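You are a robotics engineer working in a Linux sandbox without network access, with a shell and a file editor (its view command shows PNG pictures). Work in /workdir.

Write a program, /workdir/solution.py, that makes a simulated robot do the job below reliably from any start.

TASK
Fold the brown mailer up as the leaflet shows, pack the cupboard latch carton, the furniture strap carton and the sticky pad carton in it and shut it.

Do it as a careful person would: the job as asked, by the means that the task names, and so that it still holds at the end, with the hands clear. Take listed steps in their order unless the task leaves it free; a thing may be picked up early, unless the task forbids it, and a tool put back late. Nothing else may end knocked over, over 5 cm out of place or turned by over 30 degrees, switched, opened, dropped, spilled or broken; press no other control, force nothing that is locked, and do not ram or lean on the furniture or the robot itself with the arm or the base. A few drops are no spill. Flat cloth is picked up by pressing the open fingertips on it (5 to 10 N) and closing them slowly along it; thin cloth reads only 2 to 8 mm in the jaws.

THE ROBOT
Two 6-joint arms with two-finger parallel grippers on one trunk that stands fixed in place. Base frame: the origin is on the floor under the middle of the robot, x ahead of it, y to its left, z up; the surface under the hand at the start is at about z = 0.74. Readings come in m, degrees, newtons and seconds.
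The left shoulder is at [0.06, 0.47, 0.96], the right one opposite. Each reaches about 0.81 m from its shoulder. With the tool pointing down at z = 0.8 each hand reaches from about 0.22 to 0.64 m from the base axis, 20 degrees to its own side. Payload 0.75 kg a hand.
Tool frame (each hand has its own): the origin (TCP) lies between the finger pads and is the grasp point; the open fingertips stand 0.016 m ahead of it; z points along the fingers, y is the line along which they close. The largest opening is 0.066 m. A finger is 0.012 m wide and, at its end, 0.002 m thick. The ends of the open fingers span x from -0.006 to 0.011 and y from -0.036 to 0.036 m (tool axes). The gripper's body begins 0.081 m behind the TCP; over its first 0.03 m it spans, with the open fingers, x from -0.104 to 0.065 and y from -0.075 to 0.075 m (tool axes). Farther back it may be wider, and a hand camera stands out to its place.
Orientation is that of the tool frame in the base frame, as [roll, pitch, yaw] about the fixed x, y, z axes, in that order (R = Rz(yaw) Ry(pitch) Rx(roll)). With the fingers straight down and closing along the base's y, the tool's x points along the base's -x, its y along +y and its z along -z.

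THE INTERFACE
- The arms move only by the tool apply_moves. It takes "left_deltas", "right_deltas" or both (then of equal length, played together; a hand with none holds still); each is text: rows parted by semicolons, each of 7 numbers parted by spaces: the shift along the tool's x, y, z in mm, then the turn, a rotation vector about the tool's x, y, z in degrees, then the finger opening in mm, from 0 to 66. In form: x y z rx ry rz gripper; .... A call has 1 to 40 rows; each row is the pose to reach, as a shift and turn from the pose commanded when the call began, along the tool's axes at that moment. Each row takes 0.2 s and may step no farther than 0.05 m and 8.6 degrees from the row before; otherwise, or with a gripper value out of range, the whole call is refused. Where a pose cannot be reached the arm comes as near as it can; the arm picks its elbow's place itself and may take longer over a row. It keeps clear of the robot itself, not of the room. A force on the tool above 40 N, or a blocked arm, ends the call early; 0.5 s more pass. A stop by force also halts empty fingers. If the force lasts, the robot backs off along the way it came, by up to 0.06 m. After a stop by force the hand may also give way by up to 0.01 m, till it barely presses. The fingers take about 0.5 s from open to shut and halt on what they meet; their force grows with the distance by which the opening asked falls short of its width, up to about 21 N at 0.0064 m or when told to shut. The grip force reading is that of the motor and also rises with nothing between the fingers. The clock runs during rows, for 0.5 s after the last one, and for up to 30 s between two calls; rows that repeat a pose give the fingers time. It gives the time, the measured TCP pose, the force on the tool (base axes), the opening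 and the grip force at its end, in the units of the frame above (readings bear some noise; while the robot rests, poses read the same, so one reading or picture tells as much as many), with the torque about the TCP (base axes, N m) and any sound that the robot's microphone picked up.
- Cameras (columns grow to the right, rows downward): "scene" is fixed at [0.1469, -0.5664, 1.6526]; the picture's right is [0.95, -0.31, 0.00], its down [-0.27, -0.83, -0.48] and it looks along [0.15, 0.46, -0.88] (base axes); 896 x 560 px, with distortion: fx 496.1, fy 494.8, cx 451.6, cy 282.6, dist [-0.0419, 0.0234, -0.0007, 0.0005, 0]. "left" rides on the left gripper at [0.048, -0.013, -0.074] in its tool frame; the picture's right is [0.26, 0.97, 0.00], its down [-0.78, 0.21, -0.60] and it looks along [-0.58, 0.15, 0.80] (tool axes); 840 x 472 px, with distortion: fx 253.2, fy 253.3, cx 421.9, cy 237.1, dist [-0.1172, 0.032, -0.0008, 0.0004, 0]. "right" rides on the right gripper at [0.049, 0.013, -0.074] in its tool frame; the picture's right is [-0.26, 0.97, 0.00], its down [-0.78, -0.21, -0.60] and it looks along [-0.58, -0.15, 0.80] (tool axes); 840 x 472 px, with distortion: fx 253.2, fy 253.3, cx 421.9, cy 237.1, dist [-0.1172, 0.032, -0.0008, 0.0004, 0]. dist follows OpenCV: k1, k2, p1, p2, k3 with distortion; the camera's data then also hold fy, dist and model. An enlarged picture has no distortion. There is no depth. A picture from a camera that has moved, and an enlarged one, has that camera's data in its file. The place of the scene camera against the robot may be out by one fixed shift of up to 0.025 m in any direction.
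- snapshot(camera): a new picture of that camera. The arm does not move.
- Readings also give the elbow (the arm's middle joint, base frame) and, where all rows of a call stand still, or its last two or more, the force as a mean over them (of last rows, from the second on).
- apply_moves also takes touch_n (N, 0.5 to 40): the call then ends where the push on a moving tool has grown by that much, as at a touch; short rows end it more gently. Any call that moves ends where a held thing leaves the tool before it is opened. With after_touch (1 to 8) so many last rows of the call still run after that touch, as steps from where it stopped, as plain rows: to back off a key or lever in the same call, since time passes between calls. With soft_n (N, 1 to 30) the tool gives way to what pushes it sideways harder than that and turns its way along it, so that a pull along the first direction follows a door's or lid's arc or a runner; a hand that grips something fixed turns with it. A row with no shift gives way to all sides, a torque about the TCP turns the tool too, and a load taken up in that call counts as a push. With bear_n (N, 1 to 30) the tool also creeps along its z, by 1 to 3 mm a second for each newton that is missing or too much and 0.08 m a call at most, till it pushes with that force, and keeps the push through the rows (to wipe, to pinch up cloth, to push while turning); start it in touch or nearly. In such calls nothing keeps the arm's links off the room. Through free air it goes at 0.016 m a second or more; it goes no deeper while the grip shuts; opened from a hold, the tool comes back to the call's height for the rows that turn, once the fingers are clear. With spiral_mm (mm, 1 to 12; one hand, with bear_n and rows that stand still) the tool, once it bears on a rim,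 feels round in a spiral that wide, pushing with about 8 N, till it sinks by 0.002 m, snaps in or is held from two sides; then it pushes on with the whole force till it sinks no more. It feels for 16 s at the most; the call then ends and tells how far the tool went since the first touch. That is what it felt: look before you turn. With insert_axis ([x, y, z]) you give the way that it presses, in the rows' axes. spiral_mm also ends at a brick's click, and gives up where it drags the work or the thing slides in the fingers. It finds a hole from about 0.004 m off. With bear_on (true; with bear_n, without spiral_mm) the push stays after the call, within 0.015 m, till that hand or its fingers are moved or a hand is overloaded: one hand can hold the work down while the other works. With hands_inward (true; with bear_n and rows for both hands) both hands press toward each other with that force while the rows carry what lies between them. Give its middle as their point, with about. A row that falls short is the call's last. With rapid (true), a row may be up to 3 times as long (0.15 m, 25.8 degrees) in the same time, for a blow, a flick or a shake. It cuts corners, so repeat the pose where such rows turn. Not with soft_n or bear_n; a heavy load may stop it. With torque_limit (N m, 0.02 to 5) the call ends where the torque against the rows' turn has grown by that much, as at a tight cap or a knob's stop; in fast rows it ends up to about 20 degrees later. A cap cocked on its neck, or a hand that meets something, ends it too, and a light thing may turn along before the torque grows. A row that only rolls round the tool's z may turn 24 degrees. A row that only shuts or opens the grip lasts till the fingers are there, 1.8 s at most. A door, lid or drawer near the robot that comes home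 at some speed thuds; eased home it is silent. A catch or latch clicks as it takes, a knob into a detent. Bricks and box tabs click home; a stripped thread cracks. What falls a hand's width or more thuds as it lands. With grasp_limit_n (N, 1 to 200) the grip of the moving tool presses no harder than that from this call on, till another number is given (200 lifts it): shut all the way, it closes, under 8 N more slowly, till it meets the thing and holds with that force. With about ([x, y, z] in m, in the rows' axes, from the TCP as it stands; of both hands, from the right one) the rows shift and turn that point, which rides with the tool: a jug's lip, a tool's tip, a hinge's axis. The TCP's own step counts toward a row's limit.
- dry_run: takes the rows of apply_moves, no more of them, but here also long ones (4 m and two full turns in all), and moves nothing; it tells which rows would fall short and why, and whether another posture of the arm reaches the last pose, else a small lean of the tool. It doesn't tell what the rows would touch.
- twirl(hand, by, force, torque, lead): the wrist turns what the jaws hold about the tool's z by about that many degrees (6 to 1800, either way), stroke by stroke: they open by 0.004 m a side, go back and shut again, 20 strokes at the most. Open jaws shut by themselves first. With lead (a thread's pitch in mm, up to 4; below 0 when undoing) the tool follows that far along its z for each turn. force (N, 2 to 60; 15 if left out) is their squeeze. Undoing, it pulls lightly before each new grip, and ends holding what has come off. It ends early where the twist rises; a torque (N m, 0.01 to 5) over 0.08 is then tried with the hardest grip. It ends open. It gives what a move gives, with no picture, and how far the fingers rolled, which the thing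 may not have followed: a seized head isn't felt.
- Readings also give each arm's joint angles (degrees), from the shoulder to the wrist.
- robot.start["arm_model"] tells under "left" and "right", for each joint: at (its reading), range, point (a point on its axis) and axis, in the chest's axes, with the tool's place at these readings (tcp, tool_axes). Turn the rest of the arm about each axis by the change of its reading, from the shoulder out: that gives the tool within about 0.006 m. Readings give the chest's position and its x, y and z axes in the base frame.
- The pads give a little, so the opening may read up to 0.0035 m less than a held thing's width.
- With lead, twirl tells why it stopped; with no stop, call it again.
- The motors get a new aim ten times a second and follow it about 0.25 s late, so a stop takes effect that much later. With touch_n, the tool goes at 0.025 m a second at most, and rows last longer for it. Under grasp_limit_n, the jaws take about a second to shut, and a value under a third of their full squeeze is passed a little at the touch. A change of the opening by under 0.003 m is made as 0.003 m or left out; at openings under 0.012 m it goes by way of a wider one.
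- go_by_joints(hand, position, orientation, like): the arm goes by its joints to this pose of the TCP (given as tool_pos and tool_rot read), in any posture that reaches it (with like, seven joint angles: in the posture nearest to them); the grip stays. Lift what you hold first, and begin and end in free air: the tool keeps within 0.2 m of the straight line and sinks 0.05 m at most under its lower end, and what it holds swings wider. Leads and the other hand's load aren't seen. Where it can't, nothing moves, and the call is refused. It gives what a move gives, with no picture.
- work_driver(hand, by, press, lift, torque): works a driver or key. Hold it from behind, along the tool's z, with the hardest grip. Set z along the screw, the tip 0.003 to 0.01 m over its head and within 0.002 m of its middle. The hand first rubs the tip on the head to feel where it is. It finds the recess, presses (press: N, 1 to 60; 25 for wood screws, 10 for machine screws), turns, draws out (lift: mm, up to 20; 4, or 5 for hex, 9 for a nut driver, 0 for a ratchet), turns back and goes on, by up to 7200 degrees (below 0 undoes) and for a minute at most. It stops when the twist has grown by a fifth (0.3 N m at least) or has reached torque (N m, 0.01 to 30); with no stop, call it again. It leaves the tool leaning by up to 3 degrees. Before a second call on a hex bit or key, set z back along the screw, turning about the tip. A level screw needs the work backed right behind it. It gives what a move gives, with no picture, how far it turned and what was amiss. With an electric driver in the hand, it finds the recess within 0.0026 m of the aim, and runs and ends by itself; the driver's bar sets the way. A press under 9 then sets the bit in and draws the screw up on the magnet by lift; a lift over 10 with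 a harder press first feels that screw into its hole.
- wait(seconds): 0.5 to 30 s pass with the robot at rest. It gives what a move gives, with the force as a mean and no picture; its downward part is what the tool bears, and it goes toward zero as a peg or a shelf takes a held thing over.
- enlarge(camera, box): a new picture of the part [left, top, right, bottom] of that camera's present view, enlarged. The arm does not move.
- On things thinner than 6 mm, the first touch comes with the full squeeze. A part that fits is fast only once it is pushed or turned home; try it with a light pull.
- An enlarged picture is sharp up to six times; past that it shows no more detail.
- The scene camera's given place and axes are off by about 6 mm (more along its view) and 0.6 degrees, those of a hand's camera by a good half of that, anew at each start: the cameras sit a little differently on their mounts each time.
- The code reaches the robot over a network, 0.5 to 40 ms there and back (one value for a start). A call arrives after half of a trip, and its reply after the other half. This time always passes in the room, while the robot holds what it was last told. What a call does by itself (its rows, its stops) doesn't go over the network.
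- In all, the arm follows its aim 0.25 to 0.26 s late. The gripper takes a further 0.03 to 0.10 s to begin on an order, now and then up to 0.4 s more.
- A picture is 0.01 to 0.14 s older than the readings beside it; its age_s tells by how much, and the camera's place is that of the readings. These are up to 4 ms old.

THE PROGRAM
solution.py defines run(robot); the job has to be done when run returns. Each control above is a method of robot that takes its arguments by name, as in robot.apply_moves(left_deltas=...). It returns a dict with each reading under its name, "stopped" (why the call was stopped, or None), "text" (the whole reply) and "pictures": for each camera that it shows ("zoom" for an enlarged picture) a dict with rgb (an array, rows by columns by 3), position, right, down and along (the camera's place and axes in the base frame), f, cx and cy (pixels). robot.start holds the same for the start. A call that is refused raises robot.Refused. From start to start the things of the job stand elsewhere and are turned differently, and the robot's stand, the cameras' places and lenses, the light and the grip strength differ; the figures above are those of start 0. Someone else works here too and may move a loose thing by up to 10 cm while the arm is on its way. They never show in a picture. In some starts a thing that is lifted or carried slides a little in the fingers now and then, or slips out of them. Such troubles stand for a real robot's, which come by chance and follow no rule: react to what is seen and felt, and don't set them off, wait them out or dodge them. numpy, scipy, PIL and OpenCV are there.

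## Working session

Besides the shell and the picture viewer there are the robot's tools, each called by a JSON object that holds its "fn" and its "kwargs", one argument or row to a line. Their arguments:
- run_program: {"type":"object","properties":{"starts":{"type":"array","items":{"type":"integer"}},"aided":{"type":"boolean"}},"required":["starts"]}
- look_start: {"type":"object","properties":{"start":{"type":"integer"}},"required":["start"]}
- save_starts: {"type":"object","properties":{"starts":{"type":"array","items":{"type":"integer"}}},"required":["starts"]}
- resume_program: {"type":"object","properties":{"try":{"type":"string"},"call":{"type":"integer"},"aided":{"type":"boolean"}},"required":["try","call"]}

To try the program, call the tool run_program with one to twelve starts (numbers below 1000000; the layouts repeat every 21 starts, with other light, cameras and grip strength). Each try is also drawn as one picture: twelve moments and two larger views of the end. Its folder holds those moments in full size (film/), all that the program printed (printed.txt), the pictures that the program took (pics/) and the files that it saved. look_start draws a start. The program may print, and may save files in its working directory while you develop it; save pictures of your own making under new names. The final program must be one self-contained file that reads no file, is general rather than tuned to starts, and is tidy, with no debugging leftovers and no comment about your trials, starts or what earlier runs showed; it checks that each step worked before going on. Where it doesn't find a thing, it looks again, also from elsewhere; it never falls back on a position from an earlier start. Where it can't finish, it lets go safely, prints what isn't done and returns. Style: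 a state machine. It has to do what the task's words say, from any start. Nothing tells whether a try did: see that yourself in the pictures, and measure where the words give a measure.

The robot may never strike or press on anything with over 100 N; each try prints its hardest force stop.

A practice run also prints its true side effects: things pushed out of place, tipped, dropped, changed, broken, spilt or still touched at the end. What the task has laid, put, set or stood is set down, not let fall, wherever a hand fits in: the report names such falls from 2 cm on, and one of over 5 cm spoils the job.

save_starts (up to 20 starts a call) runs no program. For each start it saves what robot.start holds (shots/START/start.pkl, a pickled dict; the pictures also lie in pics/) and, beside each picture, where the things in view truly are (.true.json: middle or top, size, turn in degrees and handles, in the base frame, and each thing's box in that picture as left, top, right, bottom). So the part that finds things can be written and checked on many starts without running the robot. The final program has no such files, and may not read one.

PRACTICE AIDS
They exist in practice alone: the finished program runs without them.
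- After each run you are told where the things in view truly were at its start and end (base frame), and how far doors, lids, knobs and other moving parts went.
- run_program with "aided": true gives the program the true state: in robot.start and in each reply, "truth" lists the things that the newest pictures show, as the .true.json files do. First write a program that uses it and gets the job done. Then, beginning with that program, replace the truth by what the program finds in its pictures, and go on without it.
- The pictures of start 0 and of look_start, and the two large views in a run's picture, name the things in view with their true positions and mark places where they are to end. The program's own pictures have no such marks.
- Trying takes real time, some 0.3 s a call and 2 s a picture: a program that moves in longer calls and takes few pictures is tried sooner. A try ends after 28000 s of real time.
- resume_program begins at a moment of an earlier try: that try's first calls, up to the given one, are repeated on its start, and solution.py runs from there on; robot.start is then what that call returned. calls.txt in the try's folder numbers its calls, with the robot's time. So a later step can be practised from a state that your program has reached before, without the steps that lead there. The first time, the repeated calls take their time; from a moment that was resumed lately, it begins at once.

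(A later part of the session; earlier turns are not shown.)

```bash
cd /workdir/dev; sed -n 1,520p job.py
```

```text
# ---------------------------------------------------------------- plans

# Where the mailer's base is put: while it is flat, while its walls are folded, and while its lid is worked on.
FLAT_PLACE, WALL_PLACE, LID_PLACE = on_table(294, 0, 0), on_table(400, 0, 0), on_table(335, 0, 0)
WORK_WIDTH, WORK_DEPTH = 305, 600

# Poses of the left hand (x, y, z, yaw and leans); the right hand mirrors them.
LOOKOUTS = [(290, 270, 1000, 180, 14, 0), (400, 330, 930, 180, 14, 0), (300, 150, 1020, 180, 14, -12)]
ROUGH_SIGHTS = [(340, 90, 840, 120, 0, 5), (300, 60, 890, 170, -5, 0), (400, 120, 850, 60, 15, 0), (350, 160, 870, 100, 0, -15),
                (320, 100, 820, 130, 10, 25)]
FINE_SIGHTS = [(340, 90, 830, 120, 0, 5), (380, 40, 800, 130, -15, 20), (300, 120, 790, 90, 0, 25), (440, 80, 800, 10, 10, 10),
               (280, 30, 800, 190, 15, 5), (330, 60, 790, 40, -10, 15), (370, 140, 810, 180, 0, 45)]

ENDS = {"back": 1, "front": -1}
WALLS = [f"{end} wall" for end in ENDS]
SLIDE_SPOTS = [(0, 190), (35, 190), (0, 135), (190, 110), (90, 115), (150, 60)]

# While a wall swings up by its ear: the wall's angle, the ear's angle, and how far the hand rises above the ear's crease.
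SWING_STOPS = (0, 30, 60, 90, 110, 130, 150)
SWING_EAR = {"back": (50, 42, 25, 0, -25, -48, -62), "front": (50, 42, 25, 0, -25, -45, -55)}
SWING_RISE = {"back": (15,) * 7, "front": (0, 10, 24, 29, 29, 29, 29)}

# The angles of a side's three creases: rolled in, sprung out again, raised and flat.
ROLLED, SPRUNG, RAISED, FLAT = (90.0, 93.0, 87.0), (50.0, 38.0, 68.0), (45.0, 10.0, 10.0), (0.0, 0.0, 0.0)

# Corners of the gripper's rail, camera and counterweight, from the fingertips.
GRIPPER = np.array([(x, y * s, -z) for xs, y, zs in (((-22, 18), 75, (81, 110)), ((25, 65), 22, (90, 125)), ((-107, -30), 22, (116, 156)))
                    for x in xs for z in zs for s in (1, 0, -1)])
STAND_FRONT, STAND_TOP, FOOT_RADIUS = 170, 833, 100
TAB_GRIP, CARTON_GRIP, FULL_GRIP, PINCH_DEPTH = 6, 9, 200, 9.5


def side_creases(arm):
    return [f"{arm.name} {part}" for part in ("outer wall", "wall top", "inner wall")]


def gap(points, others):
    """The least level distance between two sets of points."""
    return cKDTree(points[:, :2]).query(others[:, :2])[0].min()


def gap_to_blank(carton, pose):
    outline = np.float32(OUTLINE)
    return -max(cv2.pointPolygonTest(outline, (p[0], p[1]), True) for p in pose.inverse()(carton.footprint()))


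def room_to_stand(pose, side):
    """How far a gripper keeps from the robot's stand and from its arm's foot."""
    points = pose(GRIPPER)
    to_stand = np.hypot(np.maximum(points[:, 0] - STAND_FRONT, 0), np.maximum(points[:, 2] - STAND_TOP, 0))
    return min(to_stand.min(), (np.linalg.norm(points[:, :2] - (60, 470 * side), axis=1) - FOOT_RADIUS).min())


class Grasp:
    """A hand's pose on a carton, in the carton's frame, and its opening before it shuts."""

    def __init__(self, pose, opening, upright):
        self.pose, self.opening, self.upright = pose, opening, upright


def grasps(arm, carton, others):
    """Ways to take a carton across its width that the arm can reach, the plainest first."""
    length, width, height = carton.size
    found = []
    for lean, tilt, end, along, opening in itertools.product(
            (0, 12, -12, 24, -24), (0, 7, -7), (1, -1), (0, 0.16, -0.16), (min(66, width + 22), width + 9)):
        held = Pose((along * length, 0, height - PINCH_DEPTH), turn((tilt, lean, 0)) @ tool_axes(Z, end * X))
        pose = carton.pose * held
        q = arm.joints_for(pose, vec(40, 0, 100, 0, 70, 0))
        if q is None or (q < JOINT_LOW + 8).any() or (q > JOINT_HIGH - 4).any() or room_to_stand(pose, arm.side) < 10:
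            continue
        tips = pose([(x, y * (opening / 2 + 2), 0) for x in (-6, 6) for y in (1, -1)])
        blocked = any((np.abs(other.pose.inverse()(tips)[:, :2]) < other.size[:2] / 2 + 2).all(1).any() for other in others)
        cost = 100 * blocked + abs(lean) + 3 * abs(tilt) + 30 * abs(along) + 4 * (opening < width + 10) + abs(q[5]) / 100
        found.append((cost, Grasp(held, opening, lean == tilt == 0)))
    return [grasp for _, grasp in sorted(found, key=lambda item: item[0])]


# ---------------------------------------------------------------- skills

class Hands:
    """What the two hands can see and do."""

    def __init__(self, robot):
        self.robot, self.motion = robot, Motion(robot)
        self.arms = self.left, self.right = [self.motion.arms[name] for name in SIDE]
        self.box, self.cartons, self.packed, self.rounds, self.held = None, {}, [], [], None

    def other(self, arm):
        return self.right if arm is self.left else self.left

    # ---- moving

    def go(self, arm, *ways, step=25.0, **options):
        """A move through free air."""
        self.motion.move({arm: ways}, step, **options)

    def work(self, arm, *ways, step=10.0, **options):
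        """A move in touch with something."""
        self.motion.move({arm: ways}, step, free=False, **options)

    def travel(self, poses):
        """Takes each hand, open, to a pose in the clear: it first gets there and then turns, if it can."""
        paths = {}
        for arm, pose in poses.items():
            there = Way(pose, 66, roomy=True)
            options = [[Pose(pose.p, arm.goal.R), there], [Pose(arm.goal.p * (1, 1, 0) + pose.p[2] * Z, arm.goal.R), there], [there]]
            paths[arm] = next((ways for ways in options if self.motion.reaches(arm, *ways)), None)
            if paths[arm] is None:
                self.motion.swing(arm, pose, vec(50, 0, 100, 0, 70, 0))
                paths[arm] = [there]
        self.motion.move(paths, 35)

    def stand_by(self, *arms):
        """Puts the hands beside the mailer, with their cameras on it."""
        x, y = np.clip(self.box.pose.p[:2] - (15, 0), (280, -80), (400, 80))
        self.travel({arm: Pose((x, y + 235 * arm.side, 905), tool_axes((0, 0.3 * arm.side, 1), arm.side * Y)) for arm in arms or self.arms})

    def release(self, arm, back=80):
        """Stops pushing, opens the fingers if they pinch something and draws the hand back along itself."""
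        pose, pinching = arm.pose, arm.opening < arm.width - 1
        ways = [Way(pose, push=(0, 0, 0))] + [Way(opening=min(66, arm.width + 28), dwell=2)] * int(pinching)
        for distance in (back, back / 2, 0):
            if self.motion.reaches(arm, *ways, pose * Pose(-distance * Z)):
                return self.work(arm, *ways, pose * Pose(-distance * Z), step=15, grasp_limit_n=FULL_GRIP)

    def pinch(self, arm, way, what, least=1.0, most=4.0, step=10.0):
        """Shuts the fingers and checks by their opening that they hold the card."""
        self.work(arm, way, Way(opening=0, dwell=2), step=step)
        self.check_pinch(arm, what, least, most)

    @staticmethod
    def check_pinch(arm, what, least=1.0, most=4.0):
        if not least < arm.width < most:
            raise Trouble(f"the {arm.name} hand does not hold the {what}")

    # ---- seeing

    def view(self, arm):
        return View(self.robot.snapshot(camera=arm.name)["pictures"][arm.name], arm.camera_pose(), (arm.eye, arm.width))

    def scene(self):
        return View(self.robot.snapshot(camera="scene")["pictures"]["scene"])

    def look(self, arms=None, reach=8, seek=None, loose=None, guesses=({},)):
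        """Fits the mailer's model to the hand cameras' pictures: its place within `reach`, the creases in `seek` within the spans
        given and those in `loose` by a little, from each guess at the angles. Where it is not there, it is sought farther off."""
        sights, fits = [Sight(self.view(arm), arm.hue) for arm in arms or self.arms], []
        for radius in (0, reach, 40, 130):
            fits += [fit_mailer(sights, self.box.bent(guess), radius, seek or {}, loose or {}) for guess in guesses]
            box, met, tried = max(fits, key=lambda fit: fit[1] - 0.35 * fit[2] - 0.3 * np.linalg.norm(fit[0].pose.p - self.box.pose.p))
            if radius and met > 0.55 * max(tried, 60):
                break
        if met < 0.35 * max(tried, 60):
            raise Trouble("the mailer is not seen where it should be")
        self.box.pose, self.box.angles = box.pose, box.angles

    def look_in_place(self, arms=None, **options):
        """Like look, for a hand that is already close to the mailer."""
        before = self.box.pose
        self.look(arms, **options)
        if np.linalg.norm(self.box.pose.p - before.p) > 25 or abs(wrap(self.box.pose.yaw - before.yaw)) > 12:
            raise Trouble("the mailer has moved")

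    def expect(self, name, low, high):
        if not low <= self.box.angles[name] <= high:
            raise Trouble(f"the {name} stands at {self.box.angles[name]:.0f} degrees")

    def lookouts(self):
        """Pictures of the table from one lookout after another."""
        for x, y, z, yaw, lean_x, lean_y in LOOKOUTS:
            self.travel({arm: Pose((x, y * arm.side, z), grip_axes(yaw, lean_x, lean_y * arm.side)) for arm in self.arms})
            yield [self.view(arm) for arm in self.arms]

    def find_cartons(self, names):
        """Finds the cartons on the table, from more lookouts till each is seen whole."""
        seen = {name: [] for name in names}
        for views in self.lookouts():
            for name in names:
                seen[name] += filter(None, (seek_carton(view, name) for view in views))
            if all(any(carton.misfit < 3 for carton in seen[name]) for name in names):
                break
        for name in names:
            found = min(seen[name], key=lambda carton: carton.misfit, default=None) or seek_carton(self.scene(), name)
            if found is None:
                raise Trouble(f"the {name} is not in view")
            self.cartons[name] = found

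    def measure_arms(self, poses):
        """Looks at the flat blank from several poses, and fits the arms' errors and the blank's place to what is seen."""
        sights = []
        for arm in self.arms:
            views = []
            for x, y, z, yaw, lean_x, lean_y in poses:
                way = Way(Pose((x, y * arm.side + self.box.pose.p[1] / 2, z), grip_axes(yaw * arm.side, lean_x, lean_y * arm.side)), 66)
                if self.motion.reaches(arm, way):
                    self.go(arm, way, step=35)
                    views.append((self.view(arm), arm.joints))
            self.stand_by(arm)
            own = [(arm, q, *seen) for view, q in views for seen in [blank_from(view, self.box)] if seen]
            eye = fit_eye(arm, [view for view, _ in views]) if len(own) >= 3 else None
            if eye is None:
                raise Trouble(f"the {arm.name} camera does not see the flat mailer well enough")
            arm.eye, arm.hue, sights = eye, card_hue([view for view, _ in views], self.box), sights + own
        errors, pose, misfits = calibrate(self.arms, self.rounds + [(self.box.pose, sights)])
        if np.percentile(misfits, 75) > 3:
            raise Trouble("the views of the flat mailer do not agree")
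        self.rounds.append((pose, sights))
        self.box.pose, (self.left.calibration, self.right.calibration) = pose, errors

    # ---- holding and moving the mailer

    def slide(self, target, within, within_angle):
        """Slides the mailer over the table under both hands' fingertips till it lies near the target."""
        cartons = np.vstack([carton.footprint() for carton in self.loose_cartons()])
        riding = self.box.pose.inverse()(cartons)
        for _ in range(6):
            start = self.box.pose
            d = target.minus(start)
            if np.linalg.norm(d[:2]) < within and abs(d[5]) < within_angle:
                return
            path = [start.nudged(d * np.r_[min(1, 3 * t) if d[0] < 0 else t, [t] * 5]) for t in np.linspace(0, 1, 7)]
            spots = SLIDE_SPOTS[:3] if self.box.angles["back wall"] > 20 else SLIDE_SPOTS
            tracks = {}
            for arm in self.arms:
                options = [[Pose(pose((u, v * arm.side, CARD)), tool_axes((0.2, 0, 1), arm.side * Y)) for pose in path] for u, v in spots
                           if gap(start([(u, v * arm.side, 0)]), np.vstack([cartons, start(riding)])) > 25]
                tracks[arm] = next((track for track in options if min(p.p[0] for p in track) > 252 and self.motion.reaches(arm, *track)), None)
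                if tracks[arm] is None:
                    raise Trouble(f"the {arm.name} hand cannot reach the mailer")
            self.motion.move({arm: [Way(track[0].shifted(70 * Z), 66)] for arm, track in tracks.items()}, 35)
            self.look()
            if np.linalg.norm(self.box.pose.p - start.p) > 12:
                continue
            self.motion.move({arm: [Way(track[0].shifted(26 * Z), 0, step=25), Way(track[0], step=5), Way(push=-12 * Z)]
                              for arm, track in tracks.items()}, free=False)
            self.motion.move({arm: [Way(b, push=6 * unit(b.p - a.p + 1e-6) - 12 * Z) for a, b in zip(track, track[1:])]
                              for arm, track in tracks.items()}, 8, free=False)
            self.motion.move({arm: [Way(arm.pose, push=(0, 0, 0)), arm.pose.shifted(50 * Z)] for arm in self.arms}, 15, free=False)
            self.box.pose = start.nudged(0.8 * d)
            self.stand_by()
            self.look(reach=12 + 0.3 * np.linalg.norm(d[:2]) + abs(d[5]))
        raise Trouble("the mailer does not slide to its place")

    def hold_base(self, arm, u, v, force=18, lean=0.2, camera=1):
        """Presses the shut fingers on card that lies flat; v counts toward the hand's own side, and so does its camera."""
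        def at(back, v, z):
            return self.box.pose * Pose((u - back, v * arm.side, z), tool_axes((0, lean * arm.side, 1), camera * arm.side * Y))

        self.go(arm, Way(at(15, max(v, 230), 140), roomy=True), Way(at(10, v, 110), 66), step=35)
        self.look_in_place()
        self.go(arm, Way(at(10, v, 100), 0, dwell=1), at(0, v, 70), at(0, v, 10), step=30)
        self.work(arm, Way(at(0, v, CARD), step=4), Way(push=-force * Z))

    def lift_off(self, arm):
        """Takes a holding hand up out of the mailer and to its side."""
        self.work(arm, Way(arm.pose, push=(0, 0, 0)), arm.pose.shifted(20 * Z), Way(arm.pose.shifted((-8, 0, 100)), step=30))

    def press_ears(self, arm, ends):
        """Stands the fingertips on ears of the hand's side and takes them inward and down, which draws their walls upright."""
        side, walls = arm.side, [f"{end} wall" for end in ends]

        def on(share, up=0, **more):
            box = self.box.bent({wall: (1 - share) * self.box.angles[wall] + 90 * share for wall in walls})
            tips = np.array([box.panel(f"{arm.name} {end} ear")((113.5 * ENDS[end], 131 * side, CARD / 2)) for end in ends])
            opening = np.clip(np.linalg.norm(tips[0] - tips[-1]) + 3 * share - 1.7, 0, 66) * (len(ends) - 1)
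            return Way(Pose(tips.mean(0) + up * Z, box.pose.R @ tool_axes((0, 0.3 * side, 1), -side * Y)), opening, **more)
< truncated lines 270-274 >
...     if arm.pose.p[2] < arm.goal.p[2] - 6:
            raise Trouble(f"the {arm.name} hand has missed the ears")
        self.work(arm, *[on(share, dwell=1) for share in (0.25, 0.5, 0.75, 1)], step=2)

    def hold_ears(self, arm):
        """Holds the mailer down and its front and back walls upright, by both ears of the hand's side."""
        hover = self.box.pose * Pose((0, 88 * arm.side, 128), tool_axes((0, 0.3 * arm.side, 1), -arm.side * Y))
        creases = dict(seek=dict.fromkeys(WALLS, 24), loose={f"{arm.name} {end} ear": 4 for end in ENDS})
        self.go(arm, Way(hover.shifted((-15, 130 * arm.side, 20)), roomy=True), Way(hover, 66), step=35)
        self.look_in_place(**creases)
        for end in ENDS:
            if self.box.angles[f"{end} wall"] < 71:
                self.press_ears(arm, [end])
                self.work(arm, Way(arm.pose, push=(0, 0, 0)), arm.pose.shifted(30 * Z), step=5)
                self.go(arm, Way(hover, 66))
                self.look_in_place(**creases)
        self.press_ears(arm, ENDS)
        self.work(arm, Way(push=-18 * Z))
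        self.box.angles.update(dict.fromkeys(WALLS, 84.0))
        self.look_in_place(**creases)
        for wall in WALLS:
            self.expect(wall, 80, 97)
        lacking = 180 - sum(self.box.angles[wall] for wall in WALLS)
        if abs(lacking) > 3:
            self.work(arm, Way(arm.goal.shifted(-0.36 * lacking * Z), arm.opening - lacking, dwell=2))
        self.box.angles.update(dict.fromkeys(WALLS, 90.0))

    def hold_side(self, arm, target=None):
        """Pinches the finished side wall, takes the mailer to the target by it, and presses it on the table."""
        def at(pose, z, v=90):
            return pose * Pose((-22 - 0.35 * (z - 52), v * arm.side, z), tool_axes((-0.35, 0, 1), X))

        self.go(arm, Way(at(self.box.pose, 140, 190), roomy=True), Way(at(self.box.pose, 110), 66), step=35)
        self.look_in_place()
        self.go(arm, Way(at(self.box.pose, 100), 40), at(self.box.pose, 52))
        self.pinch(arm, Way(), "side wall", 6, 12)
        if target:
            self.work(arm, at(target, 52), step=15)
            self.box.pose = target
        self.work(arm, Way(push=-12 * Z))

    def hold_top(self, arm):
        """Presses on top of a side wall from outside, clear of the lid's way."""
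        def at(v, z):
            return self.box.pose * Pose((0, v * arm.side, z), tool_axes((0, 0.75 * arm.side, 1), -X))

        self.go(arm, Way(at(170, 140), roomy=True), at(115, 105), step=35)
        self.look_in_place()
        self.go(arm, Way(at(90.5, 80), 0, dwell=2))
        self.motion.settle(arm)
        self.work(arm, Way(at(90.5, 71), step=4), Way(push=-15 * Z))

    # ---- folding

    def lift_edge(self, arm, creases, u, v, top):
        """Bends up a flap that lies flat, by the friction of one fingertip on its edge, so that the edge stays off the table."""
        self.go(arm, Way(self.box.pose * Pose((u, (v - 18) * arm.side, 50), tool_axes((0, 0.15 * arm.side, 1), -X)), 50, roomy=True), step=35)
        self.look_in_place()
        base, name = self.box.pose, creases[-1]
        out = base.R @ Y * arm.side

        def at(angle, beyond, z, **more):
            edge = self.box.bent(dict.fromkeys(creases, angle / len(creases))).panel(name)((u, (v + beyond) * arm.side, z))
            axes = base.R @ rot_x(-arm.side * (8 + angle / 3)) @ tool_axes(Z, -X)
            return Way(finger_at(edge, axes, 50, out), 50, **more)

        self.go(arm, at(0, 6, 30), at(0, 6, 10))
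        self.motion.settle(arm)
        self.work(arm, at(0, 6, 0, step=3), Way(push=-5 * Z))
        self.work(arm, at(0, 0, 0, push=-6 * out - 4 * Z, step=2), Way(push=-6 * out - 2 * Z, dwell=1))
        for angle in range(10, top + 1, 10):
            self.work(arm, at(angle, 0, 1, push=-6 * (out * cos(angle) + Z * sin(angle))), step=5)
        self.work(arm, at(top, 8, 1, push=(0, 0, 0)), at(45, 30, 1))
        self.box.angles.update(dict.fromkeys(creases, 18 / len(creases)))
        self.look_in_place([arm], seek={name: 21}, loose=dict.fromkeys(creases, 5))
        if self.box.panel(name)((u, v * arm.side, 0))[2] < TABLE + 7:
            raise Trouble(f"the {name} did not come up")

    def swing_wall(self, arm, end):
        """Pinches the root of a wall's ear and swings the wall well past upright, so that it stays up."""
        box, holder, side, sign = self.box, self.other(arm), arm.side, ENDS[end]
        wall, ear, radius = f"{end} wall", f"{arm.name} {end} ear", 47

        def fork(angle, opening=0, out=9, z=CARD / 2, **more):
            rise = np.interp(angle, SWING_STOPS, SWING_RISE[end])
            panel = box.bent({wall: angle, ear: np.interp(angle, SWING_STOPS, SWING_EAR[end])}).panel(ear)
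            axes = tool_axes((sign * sin(rise), side * cos(rise), 0), -X)
            return Way(panel * Pose((sign * (56.5 + radius), side * (90 + out), z), axes), opening, **more)

        def bending(angle, inward=0):
            axes = box.bent({wall: angle}).panel(wall).R
            return axes[:, 2] * (1.8 * angle + 24) / radius - sign * inward * axes[:, 0]

        def under(beyond, below):
            panel = box.bent({ear: np.interp(start, SWING_STOPS, SWING_EAR[end])}).panel(ear)
            point = edge() + panel.R @ (0, side * beyond, -below)
            return Way(finger_at(np.maximum(point, (-np.inf, -np.inf, TABLE + 2.5)), fork(start).pose.R, 36, -panel.R[:, 2]), 36)

        def edge():
            return box.panel(ear)((sign * (56.5 + radius), side * 141.5, 0))

        self.hold_base(holder, -30 if end == "back" else -17, 15, lean=0.15)
        if edge()[2] < TABLE + 7:
            self.lift_edge(arm, [ear], 101 * sign, 141.5, 50)
        start = max(0.0, box.angles[wall])
        self.go(arm, Way(under(45, 7).pose, 36, roomy=True), under(12, 7))
        self.motion.settle(arm, within=1.2)
        self.work(arm, under(-11, 7), fork(start, 30, 32, 15), fork(start, 14, 22, 6), fork(start, 14, 9, 6), step=7)
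        self.pinch(arm, fork(start), ear)
        box.angles[wall] = 45.0
        self.work(arm, *[fork(a, push=bending(a)) for a in range(10, 91, 10) if a > start])
        self.check_pinch(arm, ear)
        box.angles[wall], radius = 90.0, np.clip(arm.pose.p[2] - TABLE - CARD / 2, 35, 50)
        if end == "back":
            holding = WALL_PLACE * box.pose.inverse() * holder.goal
            box.pose = WALL_PLACE
            self.work(holder, Way(push=5 * unit(holding.p - holder.goal.p) - 9 * Z))
            self.motion.move({holder: [holding, Way(push=-12 * Z)], arm: [fork(90, push=bending(90))]}, 10, free=False)
            self.look(reach=20)
        self.work(arm, fork(92, push=bending(92, 6)))
        self.lift_off(holder)
        on_flap = box.pose * Pose((0, -210 * side, CARD), tool_axes((0, -0.38 * side, 1), -side * Y))
        self.go(holder, on_flap.shifted((-30, 0, 90)), on_flap.shifted(8 * Z), step=35)
        self.work(holder, Way(on_flap, step=4), Way(push=-16 * Z))
        self.work(arm, *[fork(a, push=bending(a, 4)) for a in np.linspace(92, 135, 6)[1:]])
        self.work(arm, fork(143, push=bending(143, 2) - 4 * Z), fork(150, push=bending(150, 2) - 10 * Z))
        box.angles[wall] = 80.0
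        self.work(arm, *[fork(a, push=bending(a) * (a - 80) / 70) for a in range(140, 79, -10)])
        self.work(arm, fork(80, 36, dwell=2), fork(80, 36).pose * Pose(-85 * Z), step=15)
        self.lift_off(holder)

    def fold_ear(self, arm, end):
        """Sweeps an ear in against its wall and pinches it flat there, so that it springs back to a right angle."""
        side, sign, name = arm.side, ENDS[end], f"{arm.name} {end} ear"
        wall = self.box.panel(f"{end} wall")

        def at(y, z, opening, late=0.0, back=0, **more):
            rise, height = (33 - 10 * late, 18 + 20 * late) if end == "back" else (43, 18)
            axes = wall.R @ tool_axes((sign * sin(rise), side * cos(rise), 0), -X)
            point = wall((sign * (56.5 + height), side * (90 + y), z)) - back * axes[:, 2]
            return Way(finger_at(point, axes, opening, wall.R[:, 2]), opening, **more)

        behind = min(-12, 52 * sin(self.box.angles[name]) - 16)
        self.go(arm, Way(Pose(self.box.pose((0, 230 * side, 110)), at(0, 0, 0).pose.R), 0, roomy=True, step=35),
                at(38, behind, 0, back=70), at(38, behind, 0))
        self.work(arm, at(38, 8, 0), at(30, 22, 0), at(17, 29, 0), at(13, 34, 44, step=3.5), at(0, 37, 46))
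        self.work(arm, at(-16, 30, 35, 0.4), at(-25, 18, 22, 1))
        self.work(arm, at(-25, CARD / 2, 0, 1), Way(dwell=2), step=8)
        self.work(arm, at(-20, 30, 36, 1, dwell=1), at(0, 37, 46, 1), at(0, 37, 46, 1, back=90), step=15)
        self.box.angles[name] = 90.0

    def raise_side(self, arm):
        """Gets a finger under the edge of a side flap, and bends the flap up till it stays well off the table."""
        box, side = self.box, arm.side
        outer, top, inner = side_creases(arm)

        def at(angle, beyond, below):
            point = box.bent({outer: angle}).panel(inner)((-3, side * (234.8 + beyond), -below))
            axes = box.pose.R @ rot_x(-side * 30) @ tool_axes(Z, -X)
            return Way(finger_at(np.maximum(point, (-np.inf, -np.inf, TABLE + 2.5)), axes, 40, box.pose.R @ Y * side), 40)

        if box.panel(inner)((0, 234.8 * side, 0))[2] < TABLE + 7:
            self.lift_edge(arm, [top, inner], -3, 234.8, 60)
        start = box.angles[outer]
        self.go(arm, Way(at(start, 15, 0).pose.shifted(30 * Z), 40, roomy=True), at(start, 15, 9))
        self.motion.settle(arm, within=1.5)
        self.work(arm, at(start, -12, 9), *[at(angle, -14, 6) for angle in (8, 20, 32, 44, 56) if angle > start], step=8)
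        self.work(arm, at(45, -8, 14), at(32, 30, 14), box.pose * Pose((-3, 250 * side, 105), tool_axes((0, 0.7 * side, 1), -X)), step=15)
        box.angles[outer] = 20.0
        self.look_in_place([arm], seek={outer: 24}, loose={top: 3, inner: 6})
        self.expect(outer, 10, 70)

    def roll_side(self, arm, first):
        """Stands a raised side flap up, rolls it over the ears and presses its tabs into the slots of the base."""
        box, side, base = self.box, arm.side, self.box.pose
        outer, top, inner = side_creases(arm)
        out = base.R @ Y * side

        def axes(lean, forward=0.0):
            return base.R @ rot_x(-side * lean) @ tool_axes((-forward, 0, 1), -X)

        def pusher(angle):
            panel = box.bent({outer: angle, top: 10, inner: 25}).panel(inner)
            return Way(finger_at(panel((-3, side * (183.1 - angle / 15), 0)), axes(48), 24, -out), 24)

        def fork(v, z, opening, lean, inward=0, down=0, **more):
            pose = finger_at(base((-3, side * v, z)), axes(lean, 0.4 * min(1, 1.2 - lean / 40)), opening, out)
            return Way(pose, opening, push=-inward * out - down * Z, **more)

        _, v, z = base.inverse()(box.panel(inner)((0, side * 234.8, 0))) * (1, side, 1)
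        if box.angles[top] + box.angles[inner] > 70:
            self.go(arm, Way(fork(200, 100, 0, 48).pose, 24, roomy=True), fork(170, 42, 24, 48))
            self.work(arm, fork(125, 46, 24, 48), fork(105, 60, 24, 48))
        else:
            self.go(arm, Way(fork(v + 28, z + 25, 0, 48).pose, 0, roomy=True))
            self.work(arm, fork(v + 12, z - 19, 0, 48), fork(v - 8, z - 19, 0, 48), fork(min(v - 8, 190), 55, 0, 48),
                      fork(min(v - 8, 160), 62, 0, 48), step=12)
            self.work(arm, *map(pusher, (55, 67, 79, 90)))
        self.work(arm, fork(94.8, 64, 24, 48, 7, dwell=1), step=4)
        self.work(arm, fork(94.8, 56, 24, 48, 6, 8), fork(94.8, 45, 24, 48, 4, 14, dwell=1), step=3)
        box.angles.update(zip(side_creases(arm), ROLLED))
        self.work(arm, fork(95.5, 45, 36, 25), fork(97, 32, 42, 5), fork(97, 26, 42, 5), step=6)
        drag = 8
        for lean in (-5, -10, -10) if first else (-5, -5, -5):
            self.work(arm, fork(95.5, 26, 28, 5), fork(95, 25, 20, 5), fork(94.5, 24, 15, 5, dwell=1), step=1.5)
            self.work(arm, fork(90, 24, 0, 5, step=3), fork(90, 24 - drag, 0, 5, 0, drag / 2, dwell=4), step=1, grasp_limit_n=TAB_GRIP)
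            self.work(arm, fork(90, 24 - drag, 0, lean, 0, drag, dwell=1), step=3, grasp_limit_n=FULL_GRIP)
            if self.motion.clicks >= 2:
                break
            drag = 2 if arm.width > 10.5 else 10
            self.work(arm, Way(arm.pose, push=(0, 0, 0)), fork(95.5, 22, 28, 5, dwell=1), step=4)
        self.work(arm, Way(arm.pose, push=(0, 0, 0)), fork(99, 20, 24, 0, dwell=2), fork(104, 20, 36, 0), fork(104, 90, 36, 0))
        self.go(arm, fork(100, 100, 0, 0), fork(90, 100, 0, 48), fork(79, 82, 0, 48), step=20)
        self.work(arm, fork(79, 71, 0, 48, 0, 3), fork(79, 68, 0, 48, 0, 18, dwell=1), step=3)
        self.work(arm, Way(arm.pose, push=(0, 0, 0)), fork(85, 100, 0, 48), fork(150, 120, 0, 48))

    def fold_tuck(self, arm):
        """Pinches the tuck flap, folds it over and bends the lid back with it, clear of the opening."""
        box, side = self.box, arm.side

        def fork(lid, tuck, opening=0, back=0, force=0.0, **more):
            bent = box.bent({"lid": lid, "tuck flap": tuck})
            flap = bent.panel("tuck flap")
            pose = flap * Pose((279.3, 62 * side, CARD / 2), tool_axes((0.36, side, 0), X)) * Pose(-back * Z)
            return Way(pose, opening, push=force * unit(bent.hinge("lid")[0] - flap((279.3, 0, CARD / 2))), **more)

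        lid, tuck = box.angles["lid"], box.angles["tuck flap"]
        self.go(arm, fork(lid, tuck, 40, 110, roomy=True, step=30), fork(lid, tuck, 40), step=15)
        self.pinch(arm, fork(lid, tuck), "tuck flap")
        box.angles.update({"lid": -20.0, "tuck flap": 40.0})
        self.work(arm, *[fork(min(lid, -t / 3), t, force=t / 20) for t in (10, 20, 40, 60, 75, 90, 100, 110, 120, 130) if t > tuck])
        self.check_pinch(arm, "tuck flap")
        self.work(arm, fork(-50, 115, force=3), *[fork(a, 100) for a in (-65, -75, -85)], step=12)
        box.angles.update({"lid": -42.0, "tuck flap": 68.0})
        self.work(arm, *[fork(*pair) for pair in np.linspace((-85, 100), (-42, 68), 5)[1:]],
                  fork(-42, 68, 40, dwell=2), fork(-42, 68, 40, 110), step=12)

    def fold_wing(self, arm):
        """Swings a wing of the lid in by its edge, then pinches it flat on the lid, so that it springs back to a right angle."""
        box, side, name, lid = self.box, arm.side, f"{arm.name} lid wing", self.box.panel("lid")
        slant = np.clip(69 + box.angles["lid"], 15, 38)

        def fork(angle, opening=0, back=0, force=0.0, **more):
            wing = box.bent({name: angle}).panel(name)
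            pose = wing * Pose((188, 126 * side, CARD / 2), tool_axes((sin(slant), side * cos(slant), 0), -X)) * Pose(-back * Z)
            return Way(pose, opening, push=force * wing.R[:, 2], **more)
```

```bash
cd /workdir/dev; sed -n 268,276p job.py; echo ...; sed -n 520,900p job.py
```

```text
            opening = np.clip(np.linalg.norm(tips[0] - tips[-1]) + 3 * share - 1.7, 0, 66) * (len(ends) - 1)
            return Way(Pose(tips.mean(0) + up * Z, box.pose.R @ tool_axes((0, 0.3 * side, 1), -side * Y)), opening, **more)

        self.go(arm, on(0, 35), on(0, 10, dwell=2))
        self.motion.settle(arm)
        self.work(arm, on(0), Way(push=-4.5 * len(ends) * Z, dwell=1), step=3)
        if arm.pose.p[2] < arm.goal.p[2] - 6:
            raise Trouble(f"the {arm.name} hand has missed the ears")
        self.work(arm, *[on(share, dwell=1) for share in (0.25, 0.5, 0.75, 1)], step=2)
...

        def at(angle, radius, opening, back=0, force=0.0, **more):
            axes = lid.R @ tool_axes((0.27, side, 0), -X)
            point = lid((178, side * (82 + radius * cos(angle)), CARD / 2 + radius * sin(angle))) - back * axes[:, 2]
            return Way(finger_at(point, axes, opening, lid.R[:, 2]), opening, push=force * lid.R @ (0, -side * sin(angle), cos(angle)), **more)

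        start = box.angles[name]
        if start < 40:
            self.go(arm, fork(start, 40, 60, roomy=True, step=30), fork(start, 40), step=15)
            self.pinch(arm, fork(start), name)
            box.angles[name] = 58.0
            self.work(arm, *[fork(a, force=0.3 + a / 60) for a in np.linspace(start, 112, 9)[1:]])
            self.work(arm, fork(90, force=1), fork(62), fork(62, 30, dwell=2), fork(62, 30, 40), step=15)
        self.go(arm, at(40, 46, 54, 50, roomy=True), at(40, 46, 54), step=20)
        self.work(arm, at(65, 44, 54), at(90, 43, 54, force=1), at(117, 40, 44, force=1.5), at(145, 36, 28, force=1.5))
        self.work(arm, at(180, 30, 0, dwell=2), step=8)
        self.work(arm, at(125, 42, 44, dwell=1), at(90, 44, 54), at(60, 50, 54, 70), step=15)
        box.angles[name] = 90.0

    def bring_lid_over(self, arm):
        """Pushes the lid from behind over the opening, so that it stays leaning forward."""
        box, side = self.box, arm.side
        axes = box.pose.R @ tool_axes((0.2, side, 0.55), Z)

        def on(angle, behind=2, v=58, force=0.0):
            lid = box.bent({"lid": angle}).panel("lid")
            return Way(Pose(lid((212, side * v, -behind)), axes), 0, push=force * lid.R[:, 2])

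        start = box.angles["lid"]
        self.go(arm, Way(Pose(box.pose((0, side * 190, 150)), axes), roomy=True), on(start, 32, 150), on(start, 32))
        box.angles["lid"] = 32.0
        self.work(arm, on(start / 2, 10, force=0.5), *[on(a, 5 if a < 10 else 2, force=1 + a / 80) for a in (0, 15, 30, 45, 60, 70, 78) if a > start], step=12)
        self.work(arm, on(60), on(45), on(30), on(22), on(22, v=170), step=12)

    def close_lid(self, arm):
        """With one finger on the lid and one on the tuck flap, leads the flap in behind the front wall and presses the lid home."""
        box, side, base = self.box, arm.side, self.box.pose

        def fork(lid, tuck, forces=(0, 0), on_lid=40, off=0, spread=False, **more):
            bent = box.bent({"lid": lid, "tuck flap": tuck})
            panels = bent.panel("lid"), bent.panel("tuck flap")
            back, front = (base.inverse()(panel((235.3 + d, 20 * side, -off))) for panel, d in zip(panels, (-on_lid, 35)))
            front = back - 62 * vec(cos(15), 0, sin(15)) if spread else front
            axes = tool_axes(np.cross(unit(back - front), Y) + 0.35 * side * Y, side * Y)
            return Way(base * Pose((back + front) / 2, axes), min(66, np.linalg.norm(back - front)),
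                       push=sum(force * panel.R[:, 2] for force, panel in zip(forces, panels)), **more)

        lid, tuck = box.angles["lid"], box.angles["tuck flap"]
        self.go(arm, fork(lid, tuck, off=25, roomy=True), fork(lid, tuck, off=5))
        self.work(arm, fork(lid + 4, tuck + 6, (0.5, 0.5)), step=8)
        self.work(arm, fork(43, 90, (1, 2)), fork(45, 105, (1, 3)), fork(46, 120, (1.2, 4), dwell=1), step=8)
        self.work(arm, fork(56, 120, (1.6, 4)), step=8)
        self.work(arm, fork(67, 114, (2, 3.5)), step=8)
        self.work(arm, fork(67, 104, (2, 1.5)), fork(68, 100, (2, 0), 30, spread=True), step=8)
        box.angles.update({"lid": 90.0, "tuck flap": 90.0})
        self.work(arm, fork(80, 90, (3, 0), 25, spread=True), fork(90, 90, (4, 0), 22, spread=True), step=8)
        self.work(arm, fork(91, 90, (12, 0), 22, spread=True, dwell=1), step=8)
        self.work(arm, fork(90, 90, (0, 0), 22, spread=True), fork(90, 90, (0, 0), 22, 50, spread=True))

    # ---- cartons

    def loose_cartons(self, but=None):
        return [carton for name, carton in self.cartons.items() if name != but and name not in self.packed]

    def arm_for(self, carton):
        return self.left if carton.pose.p[1] > 0 else self.right

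    def approach(self, arm, name):
        """Brings the open hand over a carton and looks at it from there, till it lies where the hand is aimed. Gives the grasp."""
        for _ in range(4):
            carton = self.cartons[name]
            for grasp in grasps(arm, carton, self.loose_cartons(name)):
                pose = carton.pose * grasp.pose
                hover = pose.shifted(50 * Z + 25 * pose.R[:, 0] * (1, 1, 0))
                ways = [Way(Pose(arm.goal.p * (1, 1, 0) + max(arm.goal.p[2], hover.p[2] + 30) * Z, arm.goal.R)),
                        Way(hover.shifted(30 * Z), 66, roomy=True), hover]
                if self.motion.reaches(arm, *ways, pose):
                    break
            else:
                raise Trouble(f"the {name} is out of reach")
            self.go(arm, *ways, step=35)
            seen = seek_carton(self.view(arm), name)
            if seen is None or seen.misfit > 5:
                self.find_cartons([name])
                continue
            facing = carton.pose.yaw + wrap(seen.pose.yaw - carton.pose.yaw, 180)
            self.cartons[name] = Carton(name, Pose(seen.pose.p, rot_z(facing)), seen.size)
            if np.linalg.norm(seen.pose.p - carton.pose.p) < 12 and abs(facing - carton.pose.yaw) < 10 and (seen.size == carton.size).all():
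                return grasp
        raise Trouble(f"the {name} does not stay where it is seen")

    def pick(self, arm, name, grasp):
        """Takes a carton and lifts it a little."""
        carton = self.cartons[name]
        pose = carton.pose * grasp.pose
        self.go(arm, Way(pose.shifted(22 * Z), grasp.opening, dwell=1))
        self.motion.settle(arm, within=1.2)
        self.work(arm, pose, step=6)
        if arm.pose.p[2] > pose.p[2] + 4:
            raise Trouble(f"the fingers came down on something beside the {name}")
        self.work(arm, Way(opening=0, dwell=4), grasp_limit_n=CARTON_GRIP)
        self.check_carton(arm, name)
        self.held = arm, name, pose
        self.carry(arm, name, pose.shifted(25 * Z), step=10)

    def check_carton(self, arm, name):
        if abs(arm.width - CARTONS[name][0][1] + 1) > 4:
            raise Trouble(f"the {arm.name} hand does not hold the {name}")

    def carry(self, arm, name, *ways, step=20.0):
        self.work(arm, *ways, step=step, carrying=True)
        self.check_carton(arm, name)

    def set_down(self, arm, name, pose, spare):
        """Lowers the hand to a pose, opens it by `spare` and lifts it."""
        self.carry(arm, name, Way(pose.shifted(12 * Z), step=10), pose, step=4)
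        self.work(arm, Way(opening=min(66, arm.width + spare), dwell=3), grasp_limit_n=FULL_GRIP)
        self.held = None
        self.work(arm, pose.shifted(20 * Z), Way(pose.shifted(80 * Z), step=20), step=6)

    def put_back(self):
        """Sets a carton that is still in the hand down where it was taken."""
        (arm, name, pose), self.held = self.held, None
        self.check_carton(arm, name)
        up = arm.pose.shifted(max(0, TABLE + 110 - arm.pose.p[2]) * Z)
        self.carry(arm, name, Way(up, 0), Way(pose.shifted((up.p[2] - pose.p[2]) * Z), roomy=True))
        self.set_down(arm, name, pose, 14)

    def in_the_way(self, carton):
        foot = carton.footprint()
        return gap_to_blank(carton, self.box.pose) < 12 or ((np.abs(foot[:, 1]) < WORK_WIDTH) & (foot[:, 0] < WORK_DEPTH)).any()

    def parking_place(self, arm, carton):
        """The nearest free place beside the work area, or None."""
        facing = carton.pose.yaw - wrap(carton.pose.yaw, 180)
        spots = [carton.at(on_table(x, (WORK_WIDTH + beyond + carton.size[1] / 2) * arm.side, facing))
                 for x in range(290, 521, 15) for beyond in (15, 35, 55)]
        free = [spot for spot in spots if gap_to_blank(spot, self.box.pose) > 20
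                and all(gap(spot.footprint(), other.footprint()) > 22 for other in self.loose_cartons(carton.name))]
        return min(free, key=lambda spot: abs(spot.pose.p[0] - carton.pose.p[0]) + 3 * abs(spot.pose.p[1]), default=None)

    def park(self, arm, name, grasp):
        """Moves a carton over which the hand hovers to a free place."""
        spot = self.parking_place(arm, self.cartons[name])
        if spot is None:
            raise Trouble(f"there is no free place for the {name}")
        self.pick(arm, name, grasp)
        for pose in (spot.pose, spot.pose * Pose(R=rot_z(180))):
            way = Way((pose * grasp.pose).shifted(25 * Z), roomy=True)
            if self.motion.reaches(arm, way, pose * grasp.pose) and room_to_stand(pose * grasp.pose, arm.side) > 10:
                self.carry(arm, name, way)
                self.cartons[name] = spot.at(pose)
                break
        self.set_down(arm, name, self.cartons[name].pose * grasp.pose, 14)

    def put_in(self, arm, name, grasp):
        """Takes a carton over which the hand hovers and lays it in the mailer, on those already there."""
        floor = CARD + sum(CARTONS[other][0][2] for other in self.packed)
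        self.pick(arm, name, grasp)

        def at(v, up):
            place = self.box.pose * Pose((2, v * arm.side, floor + up))
            return min((place * Pose(R=rot_z(yaw)) * grasp.pose for yaw in (90, -90)), key=lambda pose: -pose.R[1, 0] * arm.side)

        beside = at(220, 100 - floor)
        self.carry(arm, name, Way(beside.shifted(-70 * Z), roomy=True), beside)
        self.look_in_place()
        self.carry(arm, name, at(0, 100 - floor), at(0, 78 - floor))
        self.motion.settle(arm, within=1.0)
        self.set_down(arm, name, at(0, 0 if self.packed else 4), 6)
        self.go(arm, at(0, 125 - floor))

    def lies_inside(self, arm, name):
        """Looks into the mailer for a carton."""
        self.go(arm, Way(self.box.pose * Pose((-5, 60 * arm.side, 120), tool_axes(Z, arm.side * Y)), 66, roomy=True))
        floor = TABLE + CARD + sum(CARTONS[other][0][2] for other in self.packed)
        seen = seek_carton(self.view(arm), name, floor, 3)
        if seen is None:
            return False
        u, v, z = self.box.pose.inverse()(seen.pose(CUBE * seen.size)).T
        return np.abs(u).max() < 50 and np.abs(v).max() < 79 and z.max() < 66


# ---------------------------------------------------------------- the job

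class Job(Hands):
    """A state machine. Each state looks, acts and checks its own result; if it fails, the hands let go and it is tried again."""
    TRIES = 4

    def __init__(self, robot):
        super().__init__(robot)
        self.states = {
            "find the mailer": (self.find_mailer,),
            "clear the table": (self.clear_table,),
            "measure the arms": (self.measure_finely,),
            "fold the back wall": (self.wall, "back"),
            "fold the front wall": (self.wall, "front"),
            "fold the left ears": (self.ears, self.left),
            "fold the right ears": (self.ears, self.right),
            "fold the right side": (self.side, self.right, True),
            "fold the left side": (self.side, self.left, False),
            "fold the tuck flap": (self.tuck,),
            "fold the left wing": (self.wing, self.left),
            "fold the right wing": (self.wing, self.right),
            **{f"pack the {name}": (self.pack, name) for name in CARTONS},
            "shut the lid": (self.shut,)}
        self.to_do, self.failures = list(self.states), 0

    def run(self):
        while self.to_do and self.failures < self.TRIES:
            self.step()
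        print("not done: " + "; ".join(self.to_do) if self.to_do else "the mailer is folded, packed and shut")

    def step(self):
        """Runs the present state, and goes on to the next if it worked."""
        state = self.to_do[0]
        action, *arguments = self.states[state]
        try:
            action(*arguments)
        except (Trouble, self.robot.Refused) as trouble:
            print(f"{state}: {trouble}")
            self.failures += 1
            self.recover()
        else:
            self.to_do, self.failures = self.to_do[1:], 0

    def recover(self):
        """Lets go of everything, takes the hands out of the way and makes their aims known again."""
        biases, actions = [arm.bias for arm in self.arms], [(self.put_back,)] if self.held else []
        for arm in sorted(self.arms, key=lambda arm: np.linalg.norm(self.motion.push[arm.name])) if self.box else ():
            actions += [(self.release, arm), (self.stand_by, arm), (self.motion.swing, arm)]
        for action, *arguments in actions:
            try:
                action(*arguments)
            except (Trouble, self.robot.Refused) as trouble:
                print(f"letting go: {trouble}")
        self.left.bias, self.right.bias = biases

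    # ---- states

    def find_mailer(self):
        for arm in self.arms:
            self.motion.swing(arm, Pose((300, 280 * arm.side, 1000), grip_axes(180, 14)), vec(40, 0, 100, 0, 70, 40))
        for views in self.lookouts():
            pose, score = max((seek_blank(view) for view in views + [self.scene()]), key=lambda found: found[1])
            if score > 0.55:
                self.box = Mailer(pose)
                self.box = seek_base([Sight(view, card_hue([view], self.box)) for view in views], self.box, 50, 10)
                self.measure_arms(ROUGH_SIGHTS)
                return
        raise Trouble("the flat mailer is not in view")

    def clear_table(self):
        """Moves the cartons out of the work area and the blank into its middle."""
        for last in (False, True):
            self.find_cartons(CARTONS)
            for name in sorted(CARTONS, key=lambda name: -abs(self.cartons[name].pose.p[1])):
                carton = self.cartons[name]
                arm = self.arm_for(carton)
                if self.in_the_way(carton) and (last or self.parking_place(arm, carton)):
                    self.park(arm, name, self.approach(arm, name))
            self.stand_by()
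            self.look(reach=15)
            self.slide(FLAT_PLACE, 16, 7)

    def measure_finely(self):
        self.look(reach=15)
        self.measure_arms(FINE_SIGHTS)

    def wall(self, end):
        name = f"{end} wall"
        creases = dict(seek={name: 45} | {f"{side} {end} ear": 36 for side in SIDE}, loose={"lid": 3})
        self.look(**creases)
        if self.box.angles[name] < 68:
            if end == "front":
                self.slide(WALL_PLACE, 30, 9)
            elif self.box.angles[name] < 10:
                self.slide(FLAT_PLACE, 22, 9)
            self.swing_wall(self.left, end)
            self.stand_by()
            self.look(reach=15, **creases)
        self.expect(name, 68, 100)

    def ears(self, arm):
        holder, names = self.other(arm), {end: f"{arm.name} {end} ear" for end in ("front", "back")}
        self.look()
        self.slide(WALL_PLACE, 35, 10)
        self.hold_base(holder, -17, 40)
        self.look_in_place(seek=dict.fromkeys(names.values(), 15), loose=dict.fromkeys(WALLS, 3))
        for end, name in names.items():
            if self.box.angles[name] < 75:
                self.fold_ear(arm, end)
        self.stand_by(arm)
        self.lift_off(holder)
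        self.stand_by(holder)
        self.look(seek=dict.fromkeys(names.values(), 90), loose=dict.fromkeys(WALLS, 3))
        for name in names.values():
            self.expect(name, 75, 110)

    def side(self, arm, first):
        holder, creases = self.other(arm), side_creases(arm)
        if not self.failures:
            self.motion.clicks = 0
        elif not self.motion.clicks:
            self.look(seek={creases[0]: 18} | dict.fromkeys(WALLS * first, 24), loose=dict.fromkeys(creases, 4),
                      guesses=[dict(zip(creases, angles)) for angles in (SPRUNG, RAISED, FLAT)])
        flat = self.box.angles[creases[0]] < 12
        if first:
            if flat:
                self.slide(WALL_PLACE, 35, 10)
            self.hold_ears(holder)
        else:
            self.hold_base(holder, -17, 40, lean=0.21, camera=-1)
        if flat:
            self.raise_side(arm)
        self.roll_side(arm, first)
        self.stand_by(arm)
        self.lift_off(holder)
        self.stand_by(holder)
        if self.motion.clicks < 2:
            raise Trouble(f"the tabs of the {arm.name} side have not clicked")
        self.box.angles.update(dict.fromkeys(WALLS, 90.0))
        self.look()

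    def tuck(self):
        self.hold_side(self.right, LID_PLACE)
        self.look_in_place(seek={"lid": 12})
        self.fold_tuck(self.left)
        self.stand_by(self.left)
        self.look_in_place(seek={"lid": 25, "tuck flap": 30})
        self.release(self.right, 70)
        self.stand_by(self.right)
        self.expect("tuck flap", 50, 100)
        self.expect("lid", -65, -30)

    def wing(self, arm):
        holder, name = self.other(arm), f"{arm.name} lid wing"
        self.hold_side(holder, LID_PLACE)
        self.look_in_place(loose={"lid": 3})
        self.fold_wing(arm)
        self.stand_by(arm)
        self.release(holder, 70)
        self.stand_by(holder)
        self.look(seek={name: 90}, loose={"lid": 3})
        self.expect(name, 78, 110)

    def pack(self, name):
        arm = self.arm_for(self.cartons[name])
        if self.failures:
            self.look()
        if not (self.failures and self.lies_inside(arm, name)):
            grasp = self.approach(arm, name)
            if not grasp.upright:
                self.park(arm, name, grasp)
                grasp = self.approach(arm, name)
            self.put_in(arm, name, grasp)
            if not self.lies_inside(arm, name):
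                raise Trouble(f"the {name} does not lie in the mailer")
        self.packed.append(name)
        self.stand_by()

    def shut(self):
        self.look(loose={"lid": 3})
        self.hold_top(self.right)
        self.bring_lid_over(self.left)
        self.stand_by(self.left)
        self.look_in_place(seek={"lid": 20}, loose={"tuck flap": 5})
        self.close_lid(self.left)
        self.stand_by(self.left)
        self.release(self.right)
        self.stand_by(self.right)
        self.look(seek={"lid": 30})
        self.expect("lid", 86, 96)


def run(robot):
    Job(robot).run()
```

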